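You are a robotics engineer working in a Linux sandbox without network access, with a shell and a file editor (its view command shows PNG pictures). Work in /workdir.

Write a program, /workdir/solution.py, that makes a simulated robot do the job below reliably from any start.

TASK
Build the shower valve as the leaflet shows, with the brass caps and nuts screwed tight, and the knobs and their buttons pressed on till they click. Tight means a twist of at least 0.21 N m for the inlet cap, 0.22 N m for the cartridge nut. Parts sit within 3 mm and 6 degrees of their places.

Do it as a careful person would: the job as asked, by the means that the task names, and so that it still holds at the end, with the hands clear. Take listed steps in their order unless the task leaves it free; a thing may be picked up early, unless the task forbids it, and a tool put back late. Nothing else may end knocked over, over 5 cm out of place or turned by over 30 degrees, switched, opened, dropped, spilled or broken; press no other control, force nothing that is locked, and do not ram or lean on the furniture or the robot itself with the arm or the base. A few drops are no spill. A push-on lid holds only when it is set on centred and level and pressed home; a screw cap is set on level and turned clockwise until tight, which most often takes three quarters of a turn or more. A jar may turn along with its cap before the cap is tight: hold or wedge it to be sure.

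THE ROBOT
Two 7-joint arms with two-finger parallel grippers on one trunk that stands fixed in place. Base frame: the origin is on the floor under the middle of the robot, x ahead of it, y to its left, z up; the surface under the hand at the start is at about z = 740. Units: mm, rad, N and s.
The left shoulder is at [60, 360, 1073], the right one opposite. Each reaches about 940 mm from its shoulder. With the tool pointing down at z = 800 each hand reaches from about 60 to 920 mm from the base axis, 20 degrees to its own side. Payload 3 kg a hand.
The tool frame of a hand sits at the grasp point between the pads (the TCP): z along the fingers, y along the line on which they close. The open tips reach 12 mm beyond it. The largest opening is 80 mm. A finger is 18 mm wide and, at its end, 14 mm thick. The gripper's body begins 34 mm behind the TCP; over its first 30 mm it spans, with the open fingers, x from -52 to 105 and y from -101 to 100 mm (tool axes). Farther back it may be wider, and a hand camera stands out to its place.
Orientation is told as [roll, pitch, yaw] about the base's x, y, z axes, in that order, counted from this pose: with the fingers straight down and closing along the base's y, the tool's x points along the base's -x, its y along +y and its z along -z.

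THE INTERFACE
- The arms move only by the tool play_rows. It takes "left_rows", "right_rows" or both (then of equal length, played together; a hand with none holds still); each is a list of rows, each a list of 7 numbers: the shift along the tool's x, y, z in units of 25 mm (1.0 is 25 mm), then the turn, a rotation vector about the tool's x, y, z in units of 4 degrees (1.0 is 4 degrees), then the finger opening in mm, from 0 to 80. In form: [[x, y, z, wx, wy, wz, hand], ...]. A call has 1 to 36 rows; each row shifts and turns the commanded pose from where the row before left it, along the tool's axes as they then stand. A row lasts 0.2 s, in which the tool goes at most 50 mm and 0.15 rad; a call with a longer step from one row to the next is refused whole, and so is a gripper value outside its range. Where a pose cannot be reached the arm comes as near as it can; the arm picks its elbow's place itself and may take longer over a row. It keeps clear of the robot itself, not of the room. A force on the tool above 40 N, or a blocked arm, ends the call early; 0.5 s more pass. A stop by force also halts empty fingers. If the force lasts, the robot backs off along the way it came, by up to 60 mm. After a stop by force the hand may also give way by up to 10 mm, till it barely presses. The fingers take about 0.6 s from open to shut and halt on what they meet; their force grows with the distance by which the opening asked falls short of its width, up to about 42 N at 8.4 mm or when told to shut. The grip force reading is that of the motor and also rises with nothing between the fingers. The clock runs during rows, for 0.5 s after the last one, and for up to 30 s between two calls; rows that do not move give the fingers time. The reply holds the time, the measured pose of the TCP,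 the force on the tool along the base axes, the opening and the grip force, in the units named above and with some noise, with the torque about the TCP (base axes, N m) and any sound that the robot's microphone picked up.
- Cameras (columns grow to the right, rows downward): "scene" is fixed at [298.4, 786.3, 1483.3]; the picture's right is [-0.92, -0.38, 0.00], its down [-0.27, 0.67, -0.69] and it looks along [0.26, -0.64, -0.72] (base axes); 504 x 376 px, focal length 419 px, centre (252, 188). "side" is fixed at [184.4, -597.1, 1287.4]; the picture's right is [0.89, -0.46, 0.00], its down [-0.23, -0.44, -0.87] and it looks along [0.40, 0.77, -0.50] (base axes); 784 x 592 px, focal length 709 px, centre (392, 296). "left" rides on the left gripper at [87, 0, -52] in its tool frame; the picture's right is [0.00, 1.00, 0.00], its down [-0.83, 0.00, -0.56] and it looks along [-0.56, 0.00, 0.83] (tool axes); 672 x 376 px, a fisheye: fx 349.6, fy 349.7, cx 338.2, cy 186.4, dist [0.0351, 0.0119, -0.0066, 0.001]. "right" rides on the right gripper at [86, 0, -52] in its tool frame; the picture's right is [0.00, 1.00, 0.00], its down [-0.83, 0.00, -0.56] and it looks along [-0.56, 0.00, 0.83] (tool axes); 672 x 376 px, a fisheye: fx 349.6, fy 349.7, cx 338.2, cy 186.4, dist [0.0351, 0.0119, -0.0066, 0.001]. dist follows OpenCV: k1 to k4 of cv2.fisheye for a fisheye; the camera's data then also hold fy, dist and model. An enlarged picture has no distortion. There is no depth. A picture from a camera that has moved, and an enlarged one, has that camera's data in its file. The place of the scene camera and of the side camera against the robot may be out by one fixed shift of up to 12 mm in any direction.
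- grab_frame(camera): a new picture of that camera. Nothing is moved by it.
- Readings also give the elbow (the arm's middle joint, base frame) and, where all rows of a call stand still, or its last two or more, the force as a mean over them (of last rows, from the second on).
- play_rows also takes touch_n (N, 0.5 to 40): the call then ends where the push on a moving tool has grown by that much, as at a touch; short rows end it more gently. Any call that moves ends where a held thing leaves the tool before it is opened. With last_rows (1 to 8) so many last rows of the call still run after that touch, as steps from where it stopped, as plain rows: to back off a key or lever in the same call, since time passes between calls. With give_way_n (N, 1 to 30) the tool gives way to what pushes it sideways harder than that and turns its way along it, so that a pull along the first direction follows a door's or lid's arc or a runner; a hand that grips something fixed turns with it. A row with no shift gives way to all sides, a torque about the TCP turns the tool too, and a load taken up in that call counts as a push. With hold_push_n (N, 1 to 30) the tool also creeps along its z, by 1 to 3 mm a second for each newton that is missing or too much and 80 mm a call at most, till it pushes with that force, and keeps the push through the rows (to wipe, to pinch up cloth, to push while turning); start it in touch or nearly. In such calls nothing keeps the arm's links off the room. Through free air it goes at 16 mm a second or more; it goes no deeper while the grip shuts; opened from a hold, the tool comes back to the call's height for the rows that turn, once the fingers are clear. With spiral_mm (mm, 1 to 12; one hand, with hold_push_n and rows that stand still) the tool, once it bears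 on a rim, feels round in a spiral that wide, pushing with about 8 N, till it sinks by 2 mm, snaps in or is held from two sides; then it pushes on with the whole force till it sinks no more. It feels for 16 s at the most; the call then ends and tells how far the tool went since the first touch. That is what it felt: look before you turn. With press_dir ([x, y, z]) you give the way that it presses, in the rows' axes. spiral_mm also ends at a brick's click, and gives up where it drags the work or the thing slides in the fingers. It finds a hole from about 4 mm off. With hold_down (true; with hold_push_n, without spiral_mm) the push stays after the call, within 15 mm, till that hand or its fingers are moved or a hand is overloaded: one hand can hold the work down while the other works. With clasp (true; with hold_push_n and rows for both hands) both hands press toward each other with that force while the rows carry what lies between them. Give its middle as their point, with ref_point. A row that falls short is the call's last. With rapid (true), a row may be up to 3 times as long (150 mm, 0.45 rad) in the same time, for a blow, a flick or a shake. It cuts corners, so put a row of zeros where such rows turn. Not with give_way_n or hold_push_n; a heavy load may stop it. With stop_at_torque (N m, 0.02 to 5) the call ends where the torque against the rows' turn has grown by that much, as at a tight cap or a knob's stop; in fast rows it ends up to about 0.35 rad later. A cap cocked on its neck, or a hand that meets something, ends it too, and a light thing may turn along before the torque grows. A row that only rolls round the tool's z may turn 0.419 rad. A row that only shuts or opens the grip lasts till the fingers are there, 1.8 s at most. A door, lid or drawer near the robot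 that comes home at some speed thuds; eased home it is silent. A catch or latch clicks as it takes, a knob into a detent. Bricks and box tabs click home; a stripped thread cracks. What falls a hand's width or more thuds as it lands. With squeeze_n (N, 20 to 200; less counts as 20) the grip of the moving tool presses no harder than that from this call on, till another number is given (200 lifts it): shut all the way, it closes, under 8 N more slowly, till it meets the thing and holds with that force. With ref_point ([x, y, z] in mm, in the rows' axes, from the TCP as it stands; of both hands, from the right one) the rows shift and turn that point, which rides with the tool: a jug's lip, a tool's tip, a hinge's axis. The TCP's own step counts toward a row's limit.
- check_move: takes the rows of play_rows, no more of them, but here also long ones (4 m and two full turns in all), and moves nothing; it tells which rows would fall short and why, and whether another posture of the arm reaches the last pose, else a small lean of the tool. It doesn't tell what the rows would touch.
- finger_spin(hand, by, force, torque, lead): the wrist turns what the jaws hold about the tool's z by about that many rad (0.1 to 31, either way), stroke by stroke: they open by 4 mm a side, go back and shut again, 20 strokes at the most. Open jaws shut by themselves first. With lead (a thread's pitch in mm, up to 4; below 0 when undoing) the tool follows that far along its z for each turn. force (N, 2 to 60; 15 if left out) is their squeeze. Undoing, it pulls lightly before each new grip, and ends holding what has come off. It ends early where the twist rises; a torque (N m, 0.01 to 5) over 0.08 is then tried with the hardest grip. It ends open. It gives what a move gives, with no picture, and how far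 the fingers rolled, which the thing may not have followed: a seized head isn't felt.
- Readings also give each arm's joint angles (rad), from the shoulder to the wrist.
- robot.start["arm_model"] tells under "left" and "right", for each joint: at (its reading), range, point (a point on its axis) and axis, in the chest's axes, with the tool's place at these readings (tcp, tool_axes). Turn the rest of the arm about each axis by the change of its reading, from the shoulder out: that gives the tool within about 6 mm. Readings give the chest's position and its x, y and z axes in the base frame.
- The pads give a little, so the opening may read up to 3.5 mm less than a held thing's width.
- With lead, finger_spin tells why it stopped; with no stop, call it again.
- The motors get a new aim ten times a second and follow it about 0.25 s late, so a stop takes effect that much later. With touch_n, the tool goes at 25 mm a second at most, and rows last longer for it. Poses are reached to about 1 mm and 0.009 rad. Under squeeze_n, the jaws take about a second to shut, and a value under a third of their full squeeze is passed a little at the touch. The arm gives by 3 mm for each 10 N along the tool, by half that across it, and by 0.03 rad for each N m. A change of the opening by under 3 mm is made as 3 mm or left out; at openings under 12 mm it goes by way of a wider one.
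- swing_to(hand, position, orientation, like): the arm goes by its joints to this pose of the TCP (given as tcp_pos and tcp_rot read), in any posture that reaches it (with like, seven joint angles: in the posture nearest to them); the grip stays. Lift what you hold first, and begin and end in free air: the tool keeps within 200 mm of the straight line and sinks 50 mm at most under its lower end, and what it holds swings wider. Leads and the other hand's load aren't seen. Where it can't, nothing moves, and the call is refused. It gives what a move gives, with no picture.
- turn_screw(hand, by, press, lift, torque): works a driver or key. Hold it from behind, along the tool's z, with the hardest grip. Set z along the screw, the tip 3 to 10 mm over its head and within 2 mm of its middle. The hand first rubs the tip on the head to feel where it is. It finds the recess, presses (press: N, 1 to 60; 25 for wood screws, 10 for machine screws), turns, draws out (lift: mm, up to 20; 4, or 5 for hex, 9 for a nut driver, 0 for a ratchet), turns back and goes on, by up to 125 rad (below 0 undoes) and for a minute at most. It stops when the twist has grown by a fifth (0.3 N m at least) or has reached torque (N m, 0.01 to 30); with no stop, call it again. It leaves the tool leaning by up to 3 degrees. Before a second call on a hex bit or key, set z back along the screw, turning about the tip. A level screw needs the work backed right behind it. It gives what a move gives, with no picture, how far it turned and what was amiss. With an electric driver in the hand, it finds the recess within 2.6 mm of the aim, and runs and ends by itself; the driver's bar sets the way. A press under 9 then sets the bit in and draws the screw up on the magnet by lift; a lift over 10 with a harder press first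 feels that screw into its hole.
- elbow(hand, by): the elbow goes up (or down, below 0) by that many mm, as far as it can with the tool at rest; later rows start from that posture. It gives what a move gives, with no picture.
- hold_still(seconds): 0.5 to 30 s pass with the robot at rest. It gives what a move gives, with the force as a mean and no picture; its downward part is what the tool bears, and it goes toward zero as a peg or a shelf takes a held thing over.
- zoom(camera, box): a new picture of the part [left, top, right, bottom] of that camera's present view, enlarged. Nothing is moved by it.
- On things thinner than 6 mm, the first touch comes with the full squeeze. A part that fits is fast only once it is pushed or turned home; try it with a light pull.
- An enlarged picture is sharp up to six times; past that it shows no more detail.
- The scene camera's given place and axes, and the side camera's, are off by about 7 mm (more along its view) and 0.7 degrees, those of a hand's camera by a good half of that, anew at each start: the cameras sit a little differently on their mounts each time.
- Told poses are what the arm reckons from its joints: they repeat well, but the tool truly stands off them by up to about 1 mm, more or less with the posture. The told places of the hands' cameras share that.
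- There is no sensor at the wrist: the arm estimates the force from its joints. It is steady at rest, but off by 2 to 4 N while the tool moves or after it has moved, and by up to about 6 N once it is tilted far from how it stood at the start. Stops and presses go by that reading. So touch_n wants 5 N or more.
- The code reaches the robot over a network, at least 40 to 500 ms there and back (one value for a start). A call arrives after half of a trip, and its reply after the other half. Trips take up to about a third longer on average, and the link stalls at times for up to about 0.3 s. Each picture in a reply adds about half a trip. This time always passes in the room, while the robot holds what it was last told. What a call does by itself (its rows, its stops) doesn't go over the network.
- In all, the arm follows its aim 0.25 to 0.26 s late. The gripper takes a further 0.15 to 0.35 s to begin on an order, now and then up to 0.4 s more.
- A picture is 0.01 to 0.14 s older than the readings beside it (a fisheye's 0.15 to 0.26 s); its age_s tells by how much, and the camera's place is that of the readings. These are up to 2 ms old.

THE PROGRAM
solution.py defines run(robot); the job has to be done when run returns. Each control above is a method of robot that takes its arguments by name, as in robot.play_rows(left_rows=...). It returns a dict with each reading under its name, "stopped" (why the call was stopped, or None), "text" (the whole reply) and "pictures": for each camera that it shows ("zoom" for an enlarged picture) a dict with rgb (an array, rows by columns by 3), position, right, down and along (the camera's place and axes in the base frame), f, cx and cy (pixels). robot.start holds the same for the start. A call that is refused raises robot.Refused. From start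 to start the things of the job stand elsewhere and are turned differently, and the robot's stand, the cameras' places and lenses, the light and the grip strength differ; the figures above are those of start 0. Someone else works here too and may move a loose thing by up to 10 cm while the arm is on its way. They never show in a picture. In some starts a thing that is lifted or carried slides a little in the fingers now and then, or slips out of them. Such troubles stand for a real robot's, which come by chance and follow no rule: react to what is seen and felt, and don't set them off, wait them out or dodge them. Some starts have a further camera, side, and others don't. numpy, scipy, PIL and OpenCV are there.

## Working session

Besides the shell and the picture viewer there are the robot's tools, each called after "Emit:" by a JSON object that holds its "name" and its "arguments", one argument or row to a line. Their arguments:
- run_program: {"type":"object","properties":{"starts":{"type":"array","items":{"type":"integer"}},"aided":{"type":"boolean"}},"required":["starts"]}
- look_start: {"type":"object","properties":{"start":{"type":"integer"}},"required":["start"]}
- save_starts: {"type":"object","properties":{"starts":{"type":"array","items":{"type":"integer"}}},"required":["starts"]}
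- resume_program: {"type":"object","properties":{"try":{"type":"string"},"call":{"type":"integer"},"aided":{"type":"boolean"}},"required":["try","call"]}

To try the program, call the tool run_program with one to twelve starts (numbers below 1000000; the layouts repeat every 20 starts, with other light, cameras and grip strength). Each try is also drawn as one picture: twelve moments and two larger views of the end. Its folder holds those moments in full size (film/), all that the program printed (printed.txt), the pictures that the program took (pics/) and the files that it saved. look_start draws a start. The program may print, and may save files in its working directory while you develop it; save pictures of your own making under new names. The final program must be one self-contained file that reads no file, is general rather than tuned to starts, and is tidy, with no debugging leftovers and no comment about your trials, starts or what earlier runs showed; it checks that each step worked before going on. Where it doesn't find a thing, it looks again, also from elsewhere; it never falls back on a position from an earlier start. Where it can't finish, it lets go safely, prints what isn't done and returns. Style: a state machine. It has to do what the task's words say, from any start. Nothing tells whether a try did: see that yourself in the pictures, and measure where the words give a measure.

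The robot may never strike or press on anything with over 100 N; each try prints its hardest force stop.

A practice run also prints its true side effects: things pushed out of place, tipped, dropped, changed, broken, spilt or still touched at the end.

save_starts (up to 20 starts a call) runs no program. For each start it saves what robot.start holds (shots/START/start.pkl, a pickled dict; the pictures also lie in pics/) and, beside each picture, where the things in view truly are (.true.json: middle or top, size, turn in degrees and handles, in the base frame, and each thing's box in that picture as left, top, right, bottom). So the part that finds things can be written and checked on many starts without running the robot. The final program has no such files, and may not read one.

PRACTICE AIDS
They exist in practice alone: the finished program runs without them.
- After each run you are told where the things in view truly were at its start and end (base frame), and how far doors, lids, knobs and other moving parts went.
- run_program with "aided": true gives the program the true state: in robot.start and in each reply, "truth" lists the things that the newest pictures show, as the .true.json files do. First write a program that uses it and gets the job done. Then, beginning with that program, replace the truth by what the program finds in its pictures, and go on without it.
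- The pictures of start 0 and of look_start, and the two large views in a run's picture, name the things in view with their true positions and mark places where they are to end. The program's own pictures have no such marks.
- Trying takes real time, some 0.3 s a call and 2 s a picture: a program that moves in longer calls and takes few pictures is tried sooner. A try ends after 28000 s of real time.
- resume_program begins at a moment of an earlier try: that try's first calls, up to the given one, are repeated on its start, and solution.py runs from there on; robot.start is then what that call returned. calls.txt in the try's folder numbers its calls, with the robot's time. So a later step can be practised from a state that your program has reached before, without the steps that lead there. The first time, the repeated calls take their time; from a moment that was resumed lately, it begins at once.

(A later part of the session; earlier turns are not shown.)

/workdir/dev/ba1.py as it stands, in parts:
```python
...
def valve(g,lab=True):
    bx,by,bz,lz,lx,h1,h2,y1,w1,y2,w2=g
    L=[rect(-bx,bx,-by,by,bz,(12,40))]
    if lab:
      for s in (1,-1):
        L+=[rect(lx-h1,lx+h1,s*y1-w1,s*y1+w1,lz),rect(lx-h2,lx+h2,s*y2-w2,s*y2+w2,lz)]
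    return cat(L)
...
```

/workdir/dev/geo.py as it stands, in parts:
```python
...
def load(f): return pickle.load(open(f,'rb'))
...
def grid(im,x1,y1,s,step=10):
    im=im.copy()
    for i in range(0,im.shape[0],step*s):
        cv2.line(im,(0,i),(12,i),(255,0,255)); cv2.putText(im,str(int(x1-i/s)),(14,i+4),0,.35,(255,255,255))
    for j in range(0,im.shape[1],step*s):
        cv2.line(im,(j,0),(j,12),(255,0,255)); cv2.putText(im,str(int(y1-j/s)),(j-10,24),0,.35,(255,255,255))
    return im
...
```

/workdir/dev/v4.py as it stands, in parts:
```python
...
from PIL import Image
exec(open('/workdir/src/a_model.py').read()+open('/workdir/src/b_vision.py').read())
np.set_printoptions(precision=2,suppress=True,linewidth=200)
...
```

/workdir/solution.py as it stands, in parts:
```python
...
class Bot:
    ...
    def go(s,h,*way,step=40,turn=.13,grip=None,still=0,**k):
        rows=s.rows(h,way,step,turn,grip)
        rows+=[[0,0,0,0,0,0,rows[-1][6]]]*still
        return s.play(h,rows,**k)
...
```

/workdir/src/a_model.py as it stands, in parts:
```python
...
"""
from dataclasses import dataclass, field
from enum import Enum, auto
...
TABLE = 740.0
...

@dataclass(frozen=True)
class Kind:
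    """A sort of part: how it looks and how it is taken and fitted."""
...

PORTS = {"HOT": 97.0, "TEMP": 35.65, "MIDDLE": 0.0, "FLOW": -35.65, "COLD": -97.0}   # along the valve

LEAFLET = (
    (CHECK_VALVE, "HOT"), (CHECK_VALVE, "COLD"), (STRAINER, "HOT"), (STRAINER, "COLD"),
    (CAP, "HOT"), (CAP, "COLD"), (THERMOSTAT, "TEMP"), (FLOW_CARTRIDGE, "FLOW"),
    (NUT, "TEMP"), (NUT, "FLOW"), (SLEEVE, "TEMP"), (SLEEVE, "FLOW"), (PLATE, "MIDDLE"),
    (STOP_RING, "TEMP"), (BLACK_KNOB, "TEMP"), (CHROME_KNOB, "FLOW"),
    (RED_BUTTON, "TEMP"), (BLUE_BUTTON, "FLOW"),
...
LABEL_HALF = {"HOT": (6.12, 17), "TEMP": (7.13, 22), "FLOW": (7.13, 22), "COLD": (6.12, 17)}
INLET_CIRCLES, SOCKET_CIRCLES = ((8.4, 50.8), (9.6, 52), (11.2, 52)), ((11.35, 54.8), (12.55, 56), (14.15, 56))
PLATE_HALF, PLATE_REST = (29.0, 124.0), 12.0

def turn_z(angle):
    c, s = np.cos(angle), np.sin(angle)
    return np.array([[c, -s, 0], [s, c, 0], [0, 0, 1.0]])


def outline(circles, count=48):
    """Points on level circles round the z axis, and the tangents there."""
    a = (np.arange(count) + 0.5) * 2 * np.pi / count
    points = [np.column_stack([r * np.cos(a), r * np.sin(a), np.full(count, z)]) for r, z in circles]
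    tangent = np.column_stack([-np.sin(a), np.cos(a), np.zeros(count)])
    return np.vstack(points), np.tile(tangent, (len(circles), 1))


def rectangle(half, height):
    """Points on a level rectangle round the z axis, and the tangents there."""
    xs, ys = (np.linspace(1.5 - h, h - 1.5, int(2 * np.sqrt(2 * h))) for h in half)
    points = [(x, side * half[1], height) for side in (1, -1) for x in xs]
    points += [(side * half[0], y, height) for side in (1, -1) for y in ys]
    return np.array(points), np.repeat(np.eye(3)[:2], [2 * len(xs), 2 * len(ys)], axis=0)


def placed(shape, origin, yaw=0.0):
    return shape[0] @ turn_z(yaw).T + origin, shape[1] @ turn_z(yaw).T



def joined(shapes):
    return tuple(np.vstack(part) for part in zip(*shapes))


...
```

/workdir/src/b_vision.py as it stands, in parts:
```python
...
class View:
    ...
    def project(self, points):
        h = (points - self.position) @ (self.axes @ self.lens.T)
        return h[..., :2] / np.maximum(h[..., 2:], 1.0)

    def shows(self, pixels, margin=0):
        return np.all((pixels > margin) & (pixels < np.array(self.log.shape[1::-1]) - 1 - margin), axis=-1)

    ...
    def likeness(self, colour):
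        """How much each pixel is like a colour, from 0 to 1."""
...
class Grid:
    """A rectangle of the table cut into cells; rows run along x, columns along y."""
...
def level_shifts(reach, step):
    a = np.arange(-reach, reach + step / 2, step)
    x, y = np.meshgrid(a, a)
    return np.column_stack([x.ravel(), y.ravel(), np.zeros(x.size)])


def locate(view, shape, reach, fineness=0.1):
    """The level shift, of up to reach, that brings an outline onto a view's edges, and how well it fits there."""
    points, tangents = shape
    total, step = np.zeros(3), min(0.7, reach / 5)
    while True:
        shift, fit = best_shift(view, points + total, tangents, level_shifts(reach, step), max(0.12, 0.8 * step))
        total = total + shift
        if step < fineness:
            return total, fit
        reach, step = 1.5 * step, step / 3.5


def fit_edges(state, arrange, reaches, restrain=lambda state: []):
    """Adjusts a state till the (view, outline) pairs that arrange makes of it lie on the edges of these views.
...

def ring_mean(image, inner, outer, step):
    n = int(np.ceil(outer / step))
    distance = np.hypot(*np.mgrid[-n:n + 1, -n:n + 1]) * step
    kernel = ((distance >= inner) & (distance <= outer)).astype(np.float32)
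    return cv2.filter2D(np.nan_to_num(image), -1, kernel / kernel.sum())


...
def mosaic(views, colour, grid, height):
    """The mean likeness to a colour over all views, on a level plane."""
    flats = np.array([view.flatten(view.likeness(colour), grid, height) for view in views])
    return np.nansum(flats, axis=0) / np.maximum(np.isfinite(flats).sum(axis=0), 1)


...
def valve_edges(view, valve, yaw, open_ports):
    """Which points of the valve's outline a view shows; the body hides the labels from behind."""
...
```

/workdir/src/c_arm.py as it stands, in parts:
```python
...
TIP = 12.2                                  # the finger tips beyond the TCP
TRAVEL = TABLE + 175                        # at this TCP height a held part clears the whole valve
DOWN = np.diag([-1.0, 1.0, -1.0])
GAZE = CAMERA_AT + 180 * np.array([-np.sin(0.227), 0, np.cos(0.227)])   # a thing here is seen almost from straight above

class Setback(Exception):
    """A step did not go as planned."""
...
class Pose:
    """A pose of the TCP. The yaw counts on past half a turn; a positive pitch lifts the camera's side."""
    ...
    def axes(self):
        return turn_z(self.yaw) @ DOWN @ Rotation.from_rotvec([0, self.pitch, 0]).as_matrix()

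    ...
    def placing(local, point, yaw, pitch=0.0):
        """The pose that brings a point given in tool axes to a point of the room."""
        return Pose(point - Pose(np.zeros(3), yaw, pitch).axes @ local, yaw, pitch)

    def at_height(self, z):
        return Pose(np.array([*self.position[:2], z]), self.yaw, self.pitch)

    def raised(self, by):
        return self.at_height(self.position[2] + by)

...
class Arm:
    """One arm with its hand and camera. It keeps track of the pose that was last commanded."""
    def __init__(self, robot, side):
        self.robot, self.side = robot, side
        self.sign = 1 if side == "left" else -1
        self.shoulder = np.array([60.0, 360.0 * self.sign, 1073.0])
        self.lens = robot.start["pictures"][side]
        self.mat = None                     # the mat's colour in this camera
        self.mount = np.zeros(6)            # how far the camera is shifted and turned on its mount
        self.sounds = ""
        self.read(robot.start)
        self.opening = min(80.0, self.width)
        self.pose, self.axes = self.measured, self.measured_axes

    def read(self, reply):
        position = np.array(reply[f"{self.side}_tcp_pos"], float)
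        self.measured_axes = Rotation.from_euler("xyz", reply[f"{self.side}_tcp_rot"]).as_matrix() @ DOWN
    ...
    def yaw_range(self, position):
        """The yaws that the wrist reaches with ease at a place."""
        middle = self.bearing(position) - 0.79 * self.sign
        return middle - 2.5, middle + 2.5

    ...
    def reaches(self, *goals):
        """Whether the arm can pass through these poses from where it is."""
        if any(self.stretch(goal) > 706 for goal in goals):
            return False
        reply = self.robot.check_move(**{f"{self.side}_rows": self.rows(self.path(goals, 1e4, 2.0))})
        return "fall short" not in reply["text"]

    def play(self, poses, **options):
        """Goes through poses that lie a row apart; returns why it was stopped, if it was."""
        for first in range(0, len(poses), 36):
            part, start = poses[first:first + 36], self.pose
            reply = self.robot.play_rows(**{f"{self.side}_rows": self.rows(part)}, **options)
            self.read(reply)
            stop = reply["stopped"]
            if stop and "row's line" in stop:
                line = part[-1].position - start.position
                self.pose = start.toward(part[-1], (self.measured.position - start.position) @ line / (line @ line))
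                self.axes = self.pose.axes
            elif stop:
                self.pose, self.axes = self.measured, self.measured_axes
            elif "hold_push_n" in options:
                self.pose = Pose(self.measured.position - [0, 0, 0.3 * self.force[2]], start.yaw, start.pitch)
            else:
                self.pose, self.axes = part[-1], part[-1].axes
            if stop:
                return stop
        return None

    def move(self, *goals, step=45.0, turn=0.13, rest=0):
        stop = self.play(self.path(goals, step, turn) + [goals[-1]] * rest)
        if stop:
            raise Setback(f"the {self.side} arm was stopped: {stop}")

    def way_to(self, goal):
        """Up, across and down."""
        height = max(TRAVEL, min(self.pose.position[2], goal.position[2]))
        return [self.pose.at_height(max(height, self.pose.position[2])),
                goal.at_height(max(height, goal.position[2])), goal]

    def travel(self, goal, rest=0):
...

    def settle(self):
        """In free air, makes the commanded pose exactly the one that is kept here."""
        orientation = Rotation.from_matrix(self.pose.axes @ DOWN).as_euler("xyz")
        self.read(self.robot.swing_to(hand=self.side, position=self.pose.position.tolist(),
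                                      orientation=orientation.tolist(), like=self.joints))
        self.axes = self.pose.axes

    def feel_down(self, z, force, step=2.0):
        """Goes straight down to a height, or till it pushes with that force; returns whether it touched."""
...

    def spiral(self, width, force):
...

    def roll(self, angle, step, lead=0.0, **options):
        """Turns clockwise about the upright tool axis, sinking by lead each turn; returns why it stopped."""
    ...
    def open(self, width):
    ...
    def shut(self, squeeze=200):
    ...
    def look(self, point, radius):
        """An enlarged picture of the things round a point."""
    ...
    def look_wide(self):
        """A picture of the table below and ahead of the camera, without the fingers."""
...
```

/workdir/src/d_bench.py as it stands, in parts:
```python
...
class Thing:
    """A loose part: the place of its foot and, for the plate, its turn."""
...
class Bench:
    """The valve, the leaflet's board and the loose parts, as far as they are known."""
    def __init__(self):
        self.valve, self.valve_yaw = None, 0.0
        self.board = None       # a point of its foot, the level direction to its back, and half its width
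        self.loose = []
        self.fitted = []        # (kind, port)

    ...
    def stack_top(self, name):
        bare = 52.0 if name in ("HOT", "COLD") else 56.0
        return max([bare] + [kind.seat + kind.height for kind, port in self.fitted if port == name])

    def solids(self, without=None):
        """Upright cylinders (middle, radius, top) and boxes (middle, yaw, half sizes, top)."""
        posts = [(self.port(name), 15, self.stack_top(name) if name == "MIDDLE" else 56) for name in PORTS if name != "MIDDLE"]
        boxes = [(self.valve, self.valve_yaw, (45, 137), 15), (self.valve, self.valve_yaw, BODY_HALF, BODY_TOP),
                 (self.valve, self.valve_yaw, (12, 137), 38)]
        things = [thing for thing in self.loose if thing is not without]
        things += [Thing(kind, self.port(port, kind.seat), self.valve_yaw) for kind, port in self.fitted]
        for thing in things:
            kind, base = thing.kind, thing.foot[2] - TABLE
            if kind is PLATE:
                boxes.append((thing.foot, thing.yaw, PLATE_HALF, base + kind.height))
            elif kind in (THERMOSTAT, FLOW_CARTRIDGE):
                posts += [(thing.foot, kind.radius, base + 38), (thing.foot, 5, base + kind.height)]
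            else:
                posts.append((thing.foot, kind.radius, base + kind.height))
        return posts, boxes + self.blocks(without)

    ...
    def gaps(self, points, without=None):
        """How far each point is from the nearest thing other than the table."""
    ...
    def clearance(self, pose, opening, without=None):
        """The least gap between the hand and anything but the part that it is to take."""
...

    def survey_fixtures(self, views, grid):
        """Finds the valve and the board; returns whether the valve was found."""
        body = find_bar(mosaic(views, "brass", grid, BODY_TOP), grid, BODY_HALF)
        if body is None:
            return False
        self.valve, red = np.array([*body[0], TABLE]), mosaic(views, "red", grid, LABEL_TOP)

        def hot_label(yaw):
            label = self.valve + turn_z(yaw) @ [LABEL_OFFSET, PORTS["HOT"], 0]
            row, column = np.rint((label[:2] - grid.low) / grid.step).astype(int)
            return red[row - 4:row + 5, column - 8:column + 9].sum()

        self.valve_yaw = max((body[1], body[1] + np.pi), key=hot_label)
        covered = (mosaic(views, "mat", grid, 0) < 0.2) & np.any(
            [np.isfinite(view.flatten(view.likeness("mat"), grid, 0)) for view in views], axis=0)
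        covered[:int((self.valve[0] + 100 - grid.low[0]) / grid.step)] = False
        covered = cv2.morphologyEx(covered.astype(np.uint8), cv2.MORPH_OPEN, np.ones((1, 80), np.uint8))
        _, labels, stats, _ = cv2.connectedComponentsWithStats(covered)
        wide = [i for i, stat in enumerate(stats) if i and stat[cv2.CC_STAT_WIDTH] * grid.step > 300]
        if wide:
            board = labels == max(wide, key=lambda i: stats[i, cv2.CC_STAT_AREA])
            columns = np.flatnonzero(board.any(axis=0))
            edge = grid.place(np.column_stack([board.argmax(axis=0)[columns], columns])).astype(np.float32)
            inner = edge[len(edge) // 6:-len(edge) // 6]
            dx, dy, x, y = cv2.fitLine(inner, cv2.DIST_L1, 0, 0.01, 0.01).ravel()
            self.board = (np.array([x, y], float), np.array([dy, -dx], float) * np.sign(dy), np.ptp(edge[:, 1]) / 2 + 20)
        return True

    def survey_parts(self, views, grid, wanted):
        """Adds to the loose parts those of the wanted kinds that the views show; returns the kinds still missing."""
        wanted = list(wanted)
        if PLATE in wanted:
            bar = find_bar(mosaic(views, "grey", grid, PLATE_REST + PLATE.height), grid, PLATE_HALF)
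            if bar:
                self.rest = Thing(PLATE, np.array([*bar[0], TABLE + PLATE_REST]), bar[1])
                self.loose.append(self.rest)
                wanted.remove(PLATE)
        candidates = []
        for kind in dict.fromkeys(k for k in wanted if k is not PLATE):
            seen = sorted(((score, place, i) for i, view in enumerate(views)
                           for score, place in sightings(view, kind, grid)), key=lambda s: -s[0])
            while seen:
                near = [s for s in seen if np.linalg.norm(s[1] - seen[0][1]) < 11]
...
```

```bash
cd /workdir && python3 - <<'EOF'
s=open('src/a_model.py').read()
a=s.index('@dataclass(frozen=True)\nclass Kind'); b=s.index('PORTS = {')
s=s[:a]+'''class Fixing(Enum):
    LAID = auto()
    PRESSED = auto()
    CLICKED = auto()
    SCREWED = auto()


@dataclass(frozen=True)
class Kind:
    """A sort of part: how it looks and how it is taken and fitted."""
    name: str
    radius: float
    height: float
    circles: tuple      # (radius, height) of the edges that show from above
    patches: tuple      # (inner radius, outer radius, height, colour) of the faces that show from above
    grip_width: float   # width between the pads
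    grip_at: float      # height of the finger tips
    fixing: Fixing
    entered: float      # with its foot below this it has not landed on a rim
    seat: float         # height of its foot once it is fitted
    straddle: float = 0.0   # opening with which the finger tips reach its top past the stem


CHECK_VALVE = Kind("check valve", 8, 21, ((7.9, 20), (6.9, 21), (4.9, 21)),
                   ((0, 3.5, 21, "green"), (6, 7.5, 21, "grey")), 15.8, 11, Fixing.LAID, 48, 40)
STRAINER = Kind("gauze strainer", 11.2, 15, ((10.68, 13.5), (9.17, 15)),
                ((0, 9.5, 15, "grey"),), 22, 3, Fixing.LAID, 55, 52)
CAP = Kind("inlet cap", 15.4, 27, ((14.3, 27),),
           ((0, 13.5, 27, "brass"),), 30.6, 10, Fixing.SCREWED, 51, 43)
THERMOSTAT = Kind("thermostat cartridge", 13.4, 64, ((13.3, 26.8), (8.9, 37), (7.87, 38)),
                  ((9, 12, 27, "red"), (0, 3, 64, "grey")), 18, 29.5, Fixing.PRESSED, 54.5, 32)
FLOW_CARTRIDGE = replace(THERMOSTAT, name="flow cartridge", patches=((9, 12, 27, "blue"), (0, 3, 64, "grey")))
NUT = Kind("cartridge nut", 19, 17, ((17.9, 17), (9.4, 17)),
           ((11, 17, 17, "brass"),), 37.6, 8, Fixing.SCREWED, 54, 46, 22)
SLEEVE = Kind("chrome sleeve", 25, 40, ((21.7, 38.6), (20.3, 40), (5.2, 40)),
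              ((7, 19, 40, "grey"),), 49.2, 19, Fixing.LAID, 44, 40, 16)
PLATE = Kind("trim plate", 29, 5, (), (), 58, -6, Fixing.LAID, 74, 70)
STOP_RING = Kind("stop ring", 13, 9.5, ((12.25, 9.5), (6.08, 9.5), (4.83, 8.3)),
                 ((6.5, 11, 9.5, "brass"),), 25.5, 2, Fixing.LAID, 85, 80, 14)
BLACK_KNOB = Kind("black knob", 21, 26, ((19.2, 26), (9.2, 26), (8.2, 25)),
                  ((11, 18, 26, "black"),), 41.5, 10, Fixing.CLICKED, 88, 81)
CHROME_KNOB = replace(BLACK_KNOB, name="chrome knob", patches=((11, 18, 26, "grey"),))
RED_BUTTON = Kind("red knob button", 12, 15, ((11.85, 13.2), (10.25, 15)),
                  ((0, 10, 15, "red"),), 23.7, 7.5, Fixing.CLICKED, 104, 100.5)
BLUE_BUTTON = replace(RED_BUTTON, name="blue knob button", patches=((0, 10, 15, "blue"),))

'''+s[b:]
s=s.replace("from dataclasses import dataclass, field","from dataclasses import dataclass, replace")
s=s.replace("PLATE_HALF, PLATE_REST = (29.0, 124.0), 12.0","PLATE_HALF, PLATE_HOLE, PLATE_REST = (29.0, 124.0), 22.3, 12.0")
s+='''

def part_outline(kind):
    """The edges of a part that show from above, in its own axes."""
    if kind is not PLATE:
        return outline(kind.circles)
    holes = [placed(outline([(PLATE_HOLE, kind.height)]), [0, PORTS[name], 0]) for name in ("TEMP", "FLOW")]
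    return joined(holes + [rectangle(PLATE_HALF, kind.height)])
'''
open('src/a_model.py','w').write(s)

s=open('src/c_arm.py').read()
s=s.replace("CAMERA_AT + 180 *","CAMERA_AT + 200 *")
s=s.replace('''                self.pose = Pose(self.measured.position - [0, 0, 0.3 * self.force[2]], start.yaw, start.pitch)
''','''                self.pose = replace(part[-1], position=self.measured.position - [0, 0, 0.3 * self.force[2]])
                self.axes = self.pose.axes
''')
s=s.replace('''        self.mount = np.zeros(6)            # how far the camera is shifted and turned on its mount
''','''        self.mount = np.zeros(6)            # how far the camera is shifted and turned on its mount
        self.home = Pose(np.array([330.0, 480.0 * self.sign, 1050.0]), 0.0)
''')
open('src/c_arm.py','w').write(s)

s=open('src/d_bench.py').read()
s=s.replace('''        self.loose = []
''','''        self.rest = None        # where the plate lay on its blocks
        self.loose = []
''')
s=s.replace('''posts = [(self.port(name), 15, self.stack_top(name) if name == "MIDDLE" else 56) for name in PORTS if name != "MIDDLE"]''','''posts = [(self.port(name), 15, 56) for name in LABEL_HALF]''')
s=s.replace('''        bare = 52.0 if name in ("HOT", "COLD") else 56.0
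        return max([bare] + [kind.seat + kind.height for kind, port in self.fitted if port == name])
''','''        """The height of what stands on a port; the plate goes over all of them."""
        return max([56.0] + [kind.seat + kind.height for kind, port in self.fitted if name in (port, "MIDDLE")])
''')
open('src/d_bench.py','w').write(s)
EOF
cat > src/e_job.py <<'EOF'


# ---------------------------------------------------------------- the job

AREA = Grid((190, -720), (980, 760), 2.0)
STATIONS = [(290, 540), (450, 540), (610, 540), (760, 540), (760, 320), (610, 320), (450, 320), (290, 320),
            (290, 100), (450, 100), (610, 100), (750, 100)]     # of the left hand; the right one's are opposite
SURVEY_HEIGHT = 1060.0
PITCHES = (0.0, 0.26, -0.26, 0.52, -0.52, 0.75)
TRIES = 9                                                       # setbacks that one step may have


class State(Enum):
    SURVEY = auto()
    CALIBRATE = auto()
    CHOOSE = auto()
    SEARCH = auto()
    PICK = auto()
    SET_ASIDE = auto()
    ALIGN = auto()
    INSERT = auto()
    PRESS = auto()
    SCREW = auto()
    CHECK = auto()
    RECOVER = auto()
    FINISH = auto()
    DONE = auto()


def grasp_pose(thing, yaw, pitch):
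    lowest = TABLE + 1.5 + 5 * np.cos(pitch) + 9 * abs(np.sin(pitch))
    middle = np.array([*thing.foot[:2], max(thing.foot[2] + thing.kind.grip_at + 5, lowest)])
    return Pose.placing(np.array([0, 0, TIP - 5]), middle, yaw, pitch)


def gaze_pose(point, yaw, pitch=0.0):
    return Pose.placing(GAZE, point, yaw, pitch)


def jaw_gap(kind):
    return min(80.0, kind.grip_width + 14)


class Job:
    """The state machine. Each state is a method that does its work and returns the next state."""

    def __init__(self, robot):
        self.arms = [Arm(robot, "left"), Arm(robot, "right")]
        self.arm = self.arms[0]
        self.bench = Bench()
        self.views = {}         # of the last survey, for each arm
        self.thing = None       # the loose part that is being fetched
        self.grasp = None
        self.in_hand = None     # how the held part looked when it was taken
        self.lost_at = None     # where a part was last known to be
        self.seat = None
        self.setbacks = 0

    def run(self):
        state = State.SURVEY
        while state is not State.DONE:
            try:
                state = getattr(self, state.name.lower())()
            except (Setback, self.arm.robot.Refused) as trouble:
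                print(f"{state.name}: {trouble}")
                self.setbacks += 1
                if state is State.FINISH:
                    break
                state = State.RECOVER if self.setbacks <= TRIES else State.FINISH
        for kind, port in LEAFLET[len(self.bench.fitted):]:
            print(f"not done: {kind.name} on {port}")

    @property
    def kind(self):
        return LEAFLET[len(self.bench.fitted)][0]

    @property
    def port(self):
        return LEAFLET[len(self.bench.fitted)][1]

    def missing(self):
        """The kinds that are still needed and whose place is not known."""
        kinds = [kind for kind, _ in LEAFLET[len(self.bench.fitted):]]
        for thing in self.bench.loose:
            kinds.remove(thing.kind)
        return kinds

    def use(self, arm):
        """Makes an arm the working one and gets the other out of its way."""
        for other in self.arms:
            if other is not arm and np.linalg.norm(other.pose.position - other.home.position) > 1:
                self.arm = other
                other.travel(other.home)
        self.arm = arm

    def foot_height(self):
        return self.arm.measured.position[2] - TIP - self.kind.grip_at - TABLE

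    def tcp_height(self, foot):
        return TABLE + foot + self.kind.grip_at + TIP

    # -------- finding things

    def overlook(self, arm, places):
        """Wide pictures from those of the places that the arm reaches."""
        self.use(arm)
        views = []
        for place in places:
            pose = Pose(np.array([*place, SURVEY_HEIGHT]), 0.0)
            if arm.reaches(*arm.way_to(pose)):
                arm.travel(pose, rest=2)
                views.append(arm.look_wide())
        return views

    def overlook_all(self):
        for arm in self.arms:
            self.views[arm] = self.overlook(arm, [(x, y * arm.sign) for x, y in STATIONS])
            if arm.mat is None:
                arm.mat = mat_colour(self.views[arm])
                for view in self.views[arm]:
                    view.mat = arm.mat
        return sum(self.views.values(), [])

    def survey(self):
        if not self.bench.survey_fixtures(self.overlook_all(), AREA):
            raise Setback("the valve is not to be seen")
        return State.CALIBRATE

    def calibrate(self):
        """Each camera looks at the valve from all sides, which tells how it sits on its mount."""
        bench, found = self.bench, []
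        for arm in reversed(self.arms):
            self.use(arm)
            point = bench.valve + turn_z(bench.valve_yaw) @ [-15, 35 * arm.sign, 35]
            views = list(self.views[arm])
            for turn, yaw in enumerate(np.linspace(*arm.yaw_range(point), 7)):
                pose = gaze_pose(point, yaw).raised(90 * (turn % 3 == 1))
                if arm.reaches(*arm.way_to(pose)):
                    arm.travel(pose, rest=2)
                    views.append(arm.look(point, 70))
            arm.mount, valve, yaw, share = calibrate(views, bench.valve, bench.valve_yaw)
            if share < 0.3:
                raise Setback(f"the {arm.side} camera's pictures do not fit the valve")
            found.append([*valve, yaw])
        bench.valve, bench.valve_yaw = np.mean(found, axis=0)[:3], np.mean(found, axis=0)[3]
        views = sum(self.views.values(), [])
        bench.survey_table(views, AREA)
        bench.survey_parts(views, AREA, self.missing())
        return State.CHOOSE

    def search(self):
        """Looks for the part round the place where it last was, then over the whole table."""
        if self.lost_at is not None:
            x, y = self.lost_at[:2]
            arm = min(self.arms, key=lambda a: np.linalg.norm(a.shoulder - self.lost_at) - 150 * (a is self.arm))
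            views = self.overlook(arm, [(np.clip(x + ahead, 270, 750), y) for ahead in (-130, -40, 50)])
            self.lost_at = None
        else:
            views = self.overlook_all()
            self.setbacks += 3
        self.bench.forget(views)
        self.bench.survey_parts(views, AREA, self.missing())
        return State.CHOOSE if self.setbacks <= TRIES else State.FINISH

    # -------- fetching a part

    def seat_yaw(self, arm):
        """A screwed part starts with the wrist wound back; all else is held across the valve."""
        if self.kind.fixing is Fixing.SCREWED:
            return arm.yaw_range(self.bench.port(self.port))[1]
        return self.bench.valve_yaw - arm.sign * np.pi / 2

    def serves(self, arm):
        """Whether an arm can fit the present part."""
        seat, yaw = self.bench.port(self.port, self.kind.seat), self.seat_yaw(arm)
        poses = gaze_pose(seat + [0, 0, 30], yaw), Pose(seat + [0, 0, TIP + self.kind.grip_at], yaw)
        return all(arm.stretch(pose) < 698 for pose in poses)

    def grasps(self, thing, arm, pitches=PITCHES):
        """(cost, pose) of the ways in which an arm can take a thing."""
        low, high = arm.yaw_range(thing.foot)
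        yaws = thing.yaw + np.pi * np.arange(-2.5, 3) if thing.kind is PLATE else np.arange(-24, 25) * np.pi / 12
        for pitch in pitches:
            for yaw in yaws[(yaws > low) & (yaws < high)]:
                pose = grasp_pose(thing, yaw, pitch)
                stretch = max(arm.stretch(pose), arm.stretch(pose.at_height(TRAVEL)))
                gap = self.bench.clearance(pose, jaw_gap(thing.kind), thing) if stretch < 700 else 0
                if gap > 3:
                    yield (8 * (pitch != 0) + 8 * abs(pitch) + max(0, 14 - gap) ** 2 / 6 + max(0, stretch - 600) / 50
                           + 0.2 * abs(yaw - self.seat_yaw(arm))), pose

    def choose(self):
        if len(self.bench.fitted) == len(LEAFLET):
            return State.FINISH
        things = [thing for thing in self.bench.loose if thing.kind is self.kind]
        if not things:
            return State.SEARCH
        seat = self.bench.port(self.port)
        options = [(cost + 10 * (not self.serves(arm)) + 0.3 * (arm is not self.arm)
                    + np.linalg.norm(thing.foot - seat) / 150 + np.linalg.norm(arm.shoulder - seat) / 200, arm, thing, pose)
                   for thing in things for arm in self.arms for cost, pose in self.grasps(thing, arm)]
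        for _, arm, thing, pose in sorted(options, key=lambda option: option[0])[:30]:
            if arm.reaches(*arm.way_to(pose)):
                self.use(arm)
                self.thing, self.grasp = thing, pose
                return State.PICK
        self.bench.loose = [thing for thing in self.bench.loose if thing not in things]
        raise Setback(f"no hand can get at the {self.kind.name}")

    def view_from_above(self, point, yaw, radius):
        """A close picture of a place, leaning the hand only where it cannot reach otherwise."""
        arm = self.arm
        for pitch in (0.0, 0.26, -0.26, 0.52):
            pose = gaze_pose(point, yaw, pitch)
            if arm.stretch(pose) < 703 and self.bench.clearance(pose, 80) > 10:
                arm.travel(pose, rest=2)
                return arm.look(point, radius)
        raise Setback("the place cannot be looked at")

    def held_look(self):
        """Where the held part shows in the camera, in mm across the line of sight; None if it does not show."""
        arm, thing = self.arm, self.thing
        turn = arm.measured_axes @ self.grasp.axes.T
        points, tangents = placed(part_outline(thing.kind), thing.foot - self.grasp.position, thing.yaw)
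        points, tangents = points @ turn.T + arm.measured.position, tangents @ turn.T
        view = arm.look(points.mean(axis=0), thing.kind.radius + 14)
        shown = view.shows(view.project(points))
        shift, fit = locate(view, (points[shown], tangents[shown]), 6, plane=view.axes)
        return (shift @ view.axes)[:2] if fit > 0.25 else None

    def pick(self):
        arm, thing, kind = self.arm, self.thing, self.kind
        arm.opening = jaw_gap(kind)
        view = self.view_from_above(thing.foot + [0, 0, kind.circles[0][1] if kind.circles else kind.height],
                                    self.grasp.yaw, 90 if kind is PLATE else kind.radius + 14)
        found = pinpoint(view, kind, thing.foot, thing.yaw)
        if found is None:
            self.bench.loose.remove(thing)
            self.lost_at = thing.foot
            raise Setback(f"the {kind.name} is no longer where it was")
        self.grasp = grasp_pose(Thing(kind, found[0]), self.grasp.yaw + found[1] - thing.yaw, self.grasp.pitch)
        thing.foot, thing.yaw = found
        self.bench.loose.remove(thing)
        self.lost_at = thing.foot
        arm.move(self.grasp.at_height(arm.pose.position[2]), self.grasp.raised(70))
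        if arm.feel_down(self.grasp.position[2], TOUCH, step=4):
            raise Setback(f"the hand met something on its way to the {kind.name}")
        arm.shut()
        if not -4.5 < arm.width - kind.grip_width < 1.5:
            arm.open(jaw_gap(kind))
            raise Setback(f"the fingers did not find the {kind.name}")
        self.in_hand = self.held_look()
        arm.move(self.grasp.raised(20), step=10)
        return State.ALIGN if self.grasp.pitch == 0 and self.serves(arm) else State.SET_ASIDE

    def set_aside(self):
        """Stands the held part on a free spot from where it can be taken straight."""
        arm, kind = self.arm, self.kind
        hold = self.grasp.axes.T @ (self.thing.foot - self.grasp.position)
        helpers = [other for other in self.arms if self.serves(other)]
        for spot in self.bench.free_spots(arm.pose.position, kind.radius + 30):
            thing = Thing(kind, spot, self.thing.yaw)
            if not any(cost < 3 for other in helpers for cost, _ in self.grasps(thing, other, [0.0])):
                continue
            ways = sorted(self.grasps(thing, arm, [self.grasp.pitch]), key=lambda way: way[0])
            if ways and ways[0][0] < 15 and arm.reaches(*arm.way_to(ways[0][1])):
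                break
        else:
            raise Setback("there is no free spot on the table")
        pose = Pose.placing(hold, spot, ways[0][1].yaw, self.grasp.pitch)
        arm.travel(pose.raised(25))
        arm.feel_down(pose.position[2] - 8, TOUCH)
        arm.open(jaw_gap(kind))
        self.bench.loose.append(thing)
        arm.rise()
        return State.CHOOSE

    # -------- fitting it

    def seat_outline(self, view):
        """The edges that tell where the present part has to go."""
        bench, kind = self.bench, self.kind
        if kind in (RED_BUTTON, BLUE_BUTTON):
            return placed(part_outline(BLACK_KNOB), bench.port(self.port, BLACK_KNOB.seat))
        if kind in (PLATE, STOP_RING, BLACK_KNOB, CHROME_KNOB):
            names = ("TEMP", "FLOW") if kind is PLATE else (self.port,)
            return joined([placed(outline(SLEEVE.circles[:2]), bench.port(name, SLEEVE.seat)) for name in names])
        bare = [name for name in LABEL_HALF if all(port != name for _, port in bench.fitted)]
        return placed(valve_edges(view, bench.valve, bench.valve_yaw, bare), bench.valve, bench.valve_yaw)

    def align(self):
        arm, kind = self.arm, self.kind
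        seat = self.bench.port(self.port, kind.seat)
        view = self.view_from_above(seat, self.seat_yaw(arm), 32 if kind.seat > 75 else 60)
        now = self.held_look()
        if now is None or self.in_hand is None or np.linalg.norm(now - self.in_hand) > 0.8:
            raise Setback(f"the {kind.name} has slid in the fingers")
        shift, share = match(view, self.seat_outline(view), 3)
        if share < 0.3:
            raise Setback(f"the seat of the {kind.name} is not to be seen")
        self.seat = seat + shift
        return State.INSERT

    def insert(self):
        arm, kind = self.arm, self.kind
        above = Pose(np.array([*self.seat[:2], self.tcp_height(self.bench.stack_top(self.port) + 4)]), self.seat_yaw(arm))
        arm.move(above.at_height(arm.pose.position[2]), above, rest=2)
        arm.feel_down(self.tcp_height(kind.seat - 3), TOUCH)
        if self.foot_height() > kind.entered:
            arm.spiral(3, 10)
            arm.feel_down(self.tcp_height(kind.seat - 3), TOUCH)
        if self.foot_height() > kind.entered:
            raise Setback(f"the {kind.name} does not go in")
        return {Fixing.LAID: State.CHECK, Fixing.SCREWED: State.SCREW}.get(kind.fixing, State.PRESS)

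    def is_home(self, foot):
        clicked = self.kind.fixing is not Fixing.CLICKED or "snap" in self.arm.sounds or "click" in self.arm.sounds
        return clicked and abs(foot - self.kind.seat) < 1.8

    def press(self):
        arm = self.arm
        for _ in range(3):
            if not self.is_home(self.foot_height()):
                arm.feel_down(self.tcp_height(self.kind.seat - 14), 24)
        return State.CHECK

    def wind_back(self, yaw, squeeze):
        """Lets go of a screwed part, turns back and takes it anew."""
        arm = self.arm
        height = arm.measured.position[2]
        arm.open(self.kind.grip_width + 9)
        arm.move(Pose(np.array([*self.seat[:2], height]), arm.pose.yaw))
        arm.roll(arm.pose.yaw - yaw, 0.41)
        arm.shut(squeeze)

    def screw(self):
        arm, kind = self.arm, self.kind
        low, high = arm.yaw_range(self.seat)
        arm.roll(arm.pose.yaw - low, 0.2, hold_push_n=7, stop_at_torque=0.3)
        for _ in range(7):
            self.wind_back(high, 20)
            stop = arm.roll(high - low, 0.3, 1.5, stop_at_torque=0.25)
            if stop and self.foot_height() < kind.seat + 1.5:
                break
        for twist in (0.25, 0.25, 0.4, 0.4):
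            self.wind_back(min(high, arm.pose.yaw + 1.0), 200)
            arm.roll(0.8, 0.04, 1.5, stop_at_torque=twist)
        return State.CHECK

    def check(self):
        """Lets go and feels for the part's top; a part that is pressed on gets more force till it is home."""
        arm, kind = self.arm, self.kind
        arm.open(kind.grip_width + 9)
        top = TABLE + kind.seat + kind.height + TIP
        arm.move(arm.pose.at_height(top + 12), step=15)
        arm.move(Pose(np.array([*self.seat[:2], top + 12]), arm.pose.yaw))
        arm.open(kind.straddle)
        pressed = kind.fixing in (Fixing.PRESSED, Fixing.CLICKED)
        for force in (TOUCH, 20, 30, 40) if pressed else (TOUCH, 12):
            arm.feel_down(top - (5 + 0.4 * force), force)
            foot = arm.measured.position[2] - top + kind.seat
            if self.is_home(foot):
                break
        arm.rise()
        if not self.is_home(foot):
            self.setbacks = TRIES
            raise Setback(f"the {kind.name} stands {foot - kind.seat:.1f} mm off its seat")
        print(f"fitted: {kind.name} on {self.port}")
        self.bench.fitted.append((kind, self.port))
        self.setbacks, self.lost_at, arm.sounds = 0, None, ""
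        return State.CHOOSE

    # -------- setbacks and the end

    def recover(self):
        arm = self.arm
        holding = arm.opening == 0 and arm.width > 5
        if arm.opening == 0 and not holding:
            self.lost_at = arm.measured.position
        arm.rise()
        if self.bench.table is None:
            return State.SURVEY
        return State.SET_ASIDE if holding else State.CHOOSE

    def finish(self):
        arm = self.arm
        if arm.opening == 0 and arm.width > 5:
            self.set_aside()
        arm.rise()
        arm.travel(arm.home)
        return State.DONE


def run(robot):
    Job(robot).run()
EOF
python3 - <<'EOF'
s=open('/workdir/src/c_arm.py').read()
s=s.replace('''DOWN = np.diag''','''TOUCH = 7.0                                 # the push in N that counts as a touch
DOWN = np.diag''')
s=s.replace('''    def settle(self):
        """In free air, makes the commanded pose exactly the one that is kept here."""
        orientation = Rotation.from_matrix(self.pose.axes @ DOWN).as_euler("xyz")
        self.read(self.robot.swing_to(hand=self.side, position=self.pose.position.tolist(),
                                      orientation=orientation.tolist(), like=self.joints))
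        self.axes = self.pose.axes
''','''    def rise(self):
        """Goes up into free air, and there makes the commanded pose exactly the one that is kept here."""
        self.move(self.pose.at_height(max(TRAVEL, self.pose.position[2])), step=25)
        if self.adrift:
            orientation = Rotation.from_matrix(self.pose.axes @ DOWN).as_euler("xyz")
            self.read(self.robot.swing_to(hand=self.side, position=self.pose.position.tolist(),
                                          orientation=orientation.tolist(), like=self.joints))
            self.axes, self.adrift = self.pose.axes, False
''')
s=s.replace('''        self.pose, self.axes = self.measured, self.measured_axes

    def read''','''        self.pose, self.axes = self.measured, self.measured_axes
        self.adrift = True                  # the commanded pose is known only as well as it was measured

    def read''')
s=s.replace('''            stop = reply["stopped"]
''','''            stop = reply["stopped"]
            self.adrift = self.adrift or bool(stop) or "hold_push_n" in options
''')
open('/workdir/src/c_arm.py','w').write(s)

s=open('/workdir/src/b_vision.py').read()
s=s.replace('''def locate(view, shape, reach, fineness=0.1):
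    """The level shift, of up to reach, that brings an outline onto a view's edges, and how well it fits there."""''','''def locate(view, shape, reach, fineness=0.1, plane=np.eye(3)):
    """The shift in a plane, of up to reach, that brings an outline onto a view's edges, and how well it fits there."""''')
s=s.replace("level_shifts(reach, step), max(0.12","level_shifts(reach, step) @ plane.T, max(0.12")
s=s.replace('''def ring_mean(''','''def match(view, shape, reach):
    """Like locate, on the level, with the share of the outline that then lies on edges."""
    shift, share = fit_edges(locate(view, shape, reach)[0][:2], lambda xy: [(view, placed(shape, [*xy, 0]))], (0.6, 0.4))
    return np.array([*shift, 0]), share


def pinpoint(view, kind, foot, yaw):
    """The exact foot and turn of a part that stands near the given ones, or None if no such part is there."""
    shape = part_outline(kind)
    shift, share = match(view, placed(shape, foot, yaw), 8)
    foot = foot + shift
    if kind is PLATE:
        (x, y, yaw), share = fit_edges([*foot[:2], yaw], lambda s: [(view, placed(shape, [*s[:2], foot[2]], s[2]))],
                                       (2.0, 1.0, 0.5))
        foot = np.array([x, y, foot[2]])
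    for inner, outer, height, colour in kind.patches:
        pixels = view.project(outline([((inner + outer) / 2, height)])[0] + foot).astype(np.float32)
        if cv2.remap(view.likeness(colour), pixels[None], None, cv2.INTER_LINEAR).mean() < 0.2:
            return None
    return (foot, yaw) if share > 0.4 else None


def mat_colour(views):
    """The colour that most of the table has."""
    return np.median(np.vstack([view.log[::8, ::8].reshape(-1, 3) for view in views]), axis=0)


def ring_mean(''')
open('/workdir/src/b_vision.py','w').write(s)

s=open('/workdir/src/d_bench.py').read()
s=s.replace('''        self.rest = None ''','''        self.table = None       # points of the bare mat, and how far it stays bare round each
        self.rest = None ''')
s=s.replace('''        """Finds the valve and the board; returns whether the valve was found."""''','''        """Finds the valve; returns whether it was found."""''').replace("survey_fixtures","survey_valve")
s=s.replace('''        covered = (mosaic(views, "mat", grid, 0) < 0.2) & np.any(''','''        return True

    def survey_table(self, views, grid):
        """Finds where the mat lies bare, and the board behind the valve."""
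        mat = mosaic(views, "mat", grid, 0)
        room = cv2.distanceTransform(np.pad(mat > 0.3, 1).astype(np.uint8), cv2.DIST_L2, 5)[1:-1:8, 1:-1:8] * grid.step
        self.table = grid.place(np.argwhere(room > 0) * 8), room[room > 0]
        covered = (mat < 0.2) & np.any(''')
s=s.replace('''np.ptp(edge[:, 1]) / 2 + 20)
        return True
''','''np.ptp(edge[:, 1]) / 2 + 20)

    def free_spots(self, near, room):
        """Places with that much bare mat round them, the nearest first."""
        places = self.table[0][self.table[1] > room]
        spots = np.column_stack([places, np.full(len(places), TABLE)])
        spots = spots[self.gaps(spots) > room]
        return spots[np.argsort(np.linalg.norm(spots - near, axis=1))]

    def forget(self, views):
        """Strikes off the small parts whose places are in full view, so that they are looked for afresh."""
        def in_view(thing):
            rim = outline([(thing.kind.radius + 10, thing.kind.height)], 8)[0] + thing.foot
            return sum(view.shows(view.project(rim)).all() for view in views) >= 2

        self.loose = [thing for thing in self.loose if thing.kind is PLATE or not in_view(thing)]
''')
open('/workdir/src/d_bench.py','w').write(s)
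s=open('/workdir/src/e_job.py').read()
open('/workdir/src/e_job.py','w').write(s.replace("survey_fixtures","survey_valve"))
EOF
cat > dev/tail.py <<'EOF'


# ======== dev logging (not part of the final program)
import time as _time, pickle as _pickle, builtins as _b, traceback as _tb
np.set_printoptions(precision=2, suppress=True, linewidth=220)
_LOG = open("log.txt", "w", buffering=1)
def L(*a): _b.print(*a, file=_LOG)
def print(*a): _b.print(f"[{_P.n} t={_P.clock:.0f}]", *a); L("PRINT", *a)
class _P:
    n = 0; clock = 0; job = None; truth = []
class _Proxy:
    def __init__(s, r): s._r = r; s.start = r.start; s.Refused = r.Refused
    def __getattr__(s, name):
        f = getattr(s._r, name)
        def g(**k):
            _P.n += 1
            r = f(**k); _P.clock = r.get("clock", _P.clock); _P.last = r
            if name == "check_move":
                if "fall short" in r["text"]: L(f"  {_P.n} check_move short", r["text"][:150])
            elif name == "zoom":
                _P.truth = r.get("truth", []); a = _P.job.arm
                L(f"  {_P.n} zoom {k['box']} tcp={a.measured.position} cmd-meas={a.pose.position - a.measured.position}")
            else:
                h = k.get("hand") or ("left" if "left_rows" in k else "right")
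                o = {a: b for a, b in k.items() if not a.endswith("_rows") and a not in ("like", "hand")}
                extra = [l for l in r["text"].split("\n") if not l.startswith(("left", "right", "chest", "clock")) and "topped" not in l]
                L(f"  {_P.n} t={r['clock']} {name[:5]} {h[0]} n={len(k.get(h + '_rows', []))} {o} p={r[h + '_tcp_pos']} r={r[h + '_tcp_rot']} F={r[h + '_wrist_force']} Tz={r[h + '_ft_torque'][2]} w={r[h + '_grip_width']} g={r[h + '_grasp_force']} q7={r[h + '_joint angles'][6]}", (r["stopped"] or "")[:170], extra or "")
            return r
        return g
def _near(name, p):
    T = [t for t in _P.truth if t["name"] == name]
    if not T: return None
    t = min(T, key=lambda t: np.hypot(t["centre"][0] - p[0], t["centre"][1] - p[1]))
    return np.array(t["centre"]) - p, t["tilt"], t["yaw"], t["foot_top_z"]
def _wrap(name, show):
    f = globals()[name]
    def g(*a, **k):
        r = f(*a, **k); L("   ", name, *show(r, *a)); return r
    globals()[name] = g
_wrap("calibrate", lambda r, v, *a: (len(v), r[0][:3], r[0][3:] * 1000, r[1], r[2] * 1000, r[3]))
_wrap("match", lambda r, *a: r)
_wrap("pinpoint", lambda r, v, kind, foot, yaw: (kind.name, r, "truth-found", _near(kind.name, (r[0] if r else foot) + [0, 0, kind.height / 2])))
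_held = Job.held_look
def _h(s):
    r = _held(s); c = s.arm.measured.position + s.arm.measured_axes @ s.grasp.axes.T @ (s.thing.foot + [0, 0, s.kind.height / 2] - s.grasp.position)
    L("    held", s.kind.name, r, "truth-exp", _near(s.kind.name, c)); return r
Job.held_look = _h
_zoom = Arm.zoom
def _z(s, box):
    v = _zoom(s, box)
    _pickle.dump(dict(tcp=s.measured.position, side=s.side, mount=s.mount, mat=s.mat, truth=_P.truth, state=_P.state, step=len(_P.job.bench.fitted), axes=s.measured_axes, cam={k: x for k, x in _P.last["pictures"]["zoom"].items() if k != "rgb"}), open(f"z{_P.n:04d}.pkl", "wb"))
    return v
Arm.zoom = _z
def _state(name):
    f = getattr(Job, name)
    def g(s):
        _P.state = name; L(name.upper(), len(s.bench.fitted), "call", _P.n); t = _time.process_time()
        _pickle.dump((name, s.bench.valve, s.bench.valve_yaw, s.bench.board, s.bench.table, s.bench.rest and (s.bench.rest.foot, s.bench.rest.yaw), [(x.kind.name, x.foot, x.yaw) for x in s.bench.loose], len(s.bench.fitted), [(a.mount, a.mat) for a in s.arms], s.lost_at), open(f"s{_P.n:04d}.pkl", "wb")) if name == "choose" else None
        r = f(s)
        if name in ("calibrate", "search"): L("    loose", [(x.kind.name[:9], x.foot[:2].round()) for x in s.bench.loose], "missing", [k.name for k in s.missing()], s.bench.board)
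        if name == "choose" and r is State.PICK: L("    ", s.kind.name, s.arm.side, s.thing.foot, "yaw %.2f pitch %.2f" % (s.grasp.yaw, s.grasp.pitch), "gap %.0f" % s.bench.clearance(s.grasp, jaw_gap(s.kind), s.thing), "cpu %.1f" % (_time.process_time() - t))
        return r
    setattr(Job, name, g)
for _s in State:
    if _s is not State.DONE: _state(_s.name.lower())
RESUME = None
def run(robot):
    job = _P.job = Job(_Proxy(robot))
    if RESUME:
        K = {k.name: k for k, _ in LEAFLET}; b = job.bench
        _, b.valve, b.valve_yaw, b.board, b.table, rest, loose, n, cal, job.lost_at = _pickle.load(open(RESUME, "rb"))
        b.rest = rest and Thing(PLATE, *rest); b.loose = [Thing(K[k], f, y) if k != PLATE.name else b.rest for k, f, y in loose]; b.fitted = list(LEAFLET[:n])
        for a, (m, c) in zip(job.arms, cal): a.mount, a.mat = m, c
        job.survey = lambda: (job.arms[0].rise(), job.arms[1].rise(), State.CHOOSE)[2]
    job.run()
    _b.print("fitted", len(job.bench.fitted), "calls", _P.n, "clock", _P.clock)
EOF
cat > build.sh <<'EOF'
#!/bin/bash
# build.sh dev [resume.pkl] | final
cd /workdir
cat src/*.py > solution.py
if [ "$1" = dev ]; then cat dev/tail.py >> solution.py; sed -i 's/^        print(f"fitted: /        L(f"fitted: /' solution.py
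 [ -n "$2" ] && sed -i "s#^RESUME = None#RESUME = '$(realpath $2)'#" solution.py; fi
python3 -m py_compile solution.py && wc -l solution.py
EOF
chmod +x build.sh && ./build.sh dev; python3 -m pyflakes solution.py 2>/dev/null | head
```

```text
1230 solution.py
```

Emit:
{"name": "run_program", "arguments": {
  "starts": [1],
  "aided": true
}}

```text
start 1: the program ran to its end; ended at 537 s after 344 calls; force stops 4, the hardest at 45 N; side effects: none; picture: runs/023_start1/film.png
truly, at the start (base frame, mm): check valve middle [552.0, 359.0, 750.0], turned -109.0 degrees; gauze strainer middle [419.0, 411.0, 747.0], turned 30.0 degrees; check valve middle [417.0, -254.0, 750.0], turned 114.0 degrees; gauze strainer middle [582.0, -144.0, 747.0], turned -61.0 degrees; thermostat cartridge middle [634.0, -177.0, 772.0], turned 103.0 degrees; chrome sleeve middle [427.0, 205.0, 760.0], turned 53.0 degrees; flow cartridge middle [624.0, 37.0, 772.0], turned 92.0 degrees; chrome sleeve middle [469.0, -358.0, 760.0], turned -172.0 degrees; trim plate middle [615.0, 200.0, 754.0], turned -90.0 degrees; stop ring middle [346.0, -245.0, 745.0], turned -19.0 degrees; inlet cap middle [358.0, 130.0, 753.0], turned 93.0 degrees; inlet cap middle [355.0, -57.0, 753.0], turned -169.0 degrees; cartridge nut middle [340.0, 0.0, 748.0], turned 6.0 degrees; black knob middle [526.0, 163.0, 753.0], turned -6.0 degrees; red knob button middle [347.0, -322.0, 748.0], turned -130.0 degrees; cartridge nut middle [578.0, -212.0, 748.0], turned -107.0 degrees
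truly, at the end (base frame, mm): check valve middle [480.0, 98.0, 790.0], turned -109.0 degrees; gauze strainer middle [480.0, 98.0, 799.0], turned 30.0 degrees; check valve middle [480.0, -97.0, 790.0], turned 113.0 degrees; gauze strainer middle [480.0, -98.0, 800.0], turned -76.0 degrees; thermostat cartridge middle [481.0, 37.0, 807.0], turned 104.0 degrees; chrome sleeve middle [427.0, 205.0, 760.0], turned 53.0 degrees; flow cartridge middle [624.0, 37.0, 772.0], turned 92.0 degrees; chrome sleeve middle [469.0, -358.0, 760.0], turned -172.0 degrees; trim plate middle [615.0, 200.0, 754.0], turned -90.0 degrees; stop ring middle [346.0, -245.0, 745.0], turned -19.0 degrees; inlet cap middle [480.0, 98.0, 796.0], turned 116.0 degrees; inlet cap middle [480.0, -98.0, 797.0], turned -61.0 degrees; cartridge nut middle [340.0, 0.0, 748.0], turned 6.0 degrees; black knob middle [526.0, 163.0, 753.0], turned -6.0 degrees; red knob button middle [347.0, -322.0, 748.0], turned -130.0 degrees; cartridge nut middle [578.0, -212.0, 748.0], turned -107.0 degrees
[342 t=532] CHECK: the thermostat cartridge stands 3.3 mm off its seat
[344 t=537] not done: thermostat cartridge on TEMP
[344 t=537] not done: flow cartridge on FLOW
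[344 t=537] not done: cartridge nut on TEMP
[344 t=537] not done: cartridge nut on FLOW
[344 t=537] not done: chrome sleeve on TEMP
[344 t=537] not done: chrome sleeve on FLOW
[344 t=537] not done: trim plate on MIDDLE
[344 t=537] not done: stop ring on TEMP
[344 t=537] not done: black knob on TEMP
[344 t=537] not done: chrome knob on FLOW
[344 t=537] not done: red knob button on TEMP
[344 t=537] not done: blue knob button on FLOW
fitted 6 calls 344 clock 536.8
```

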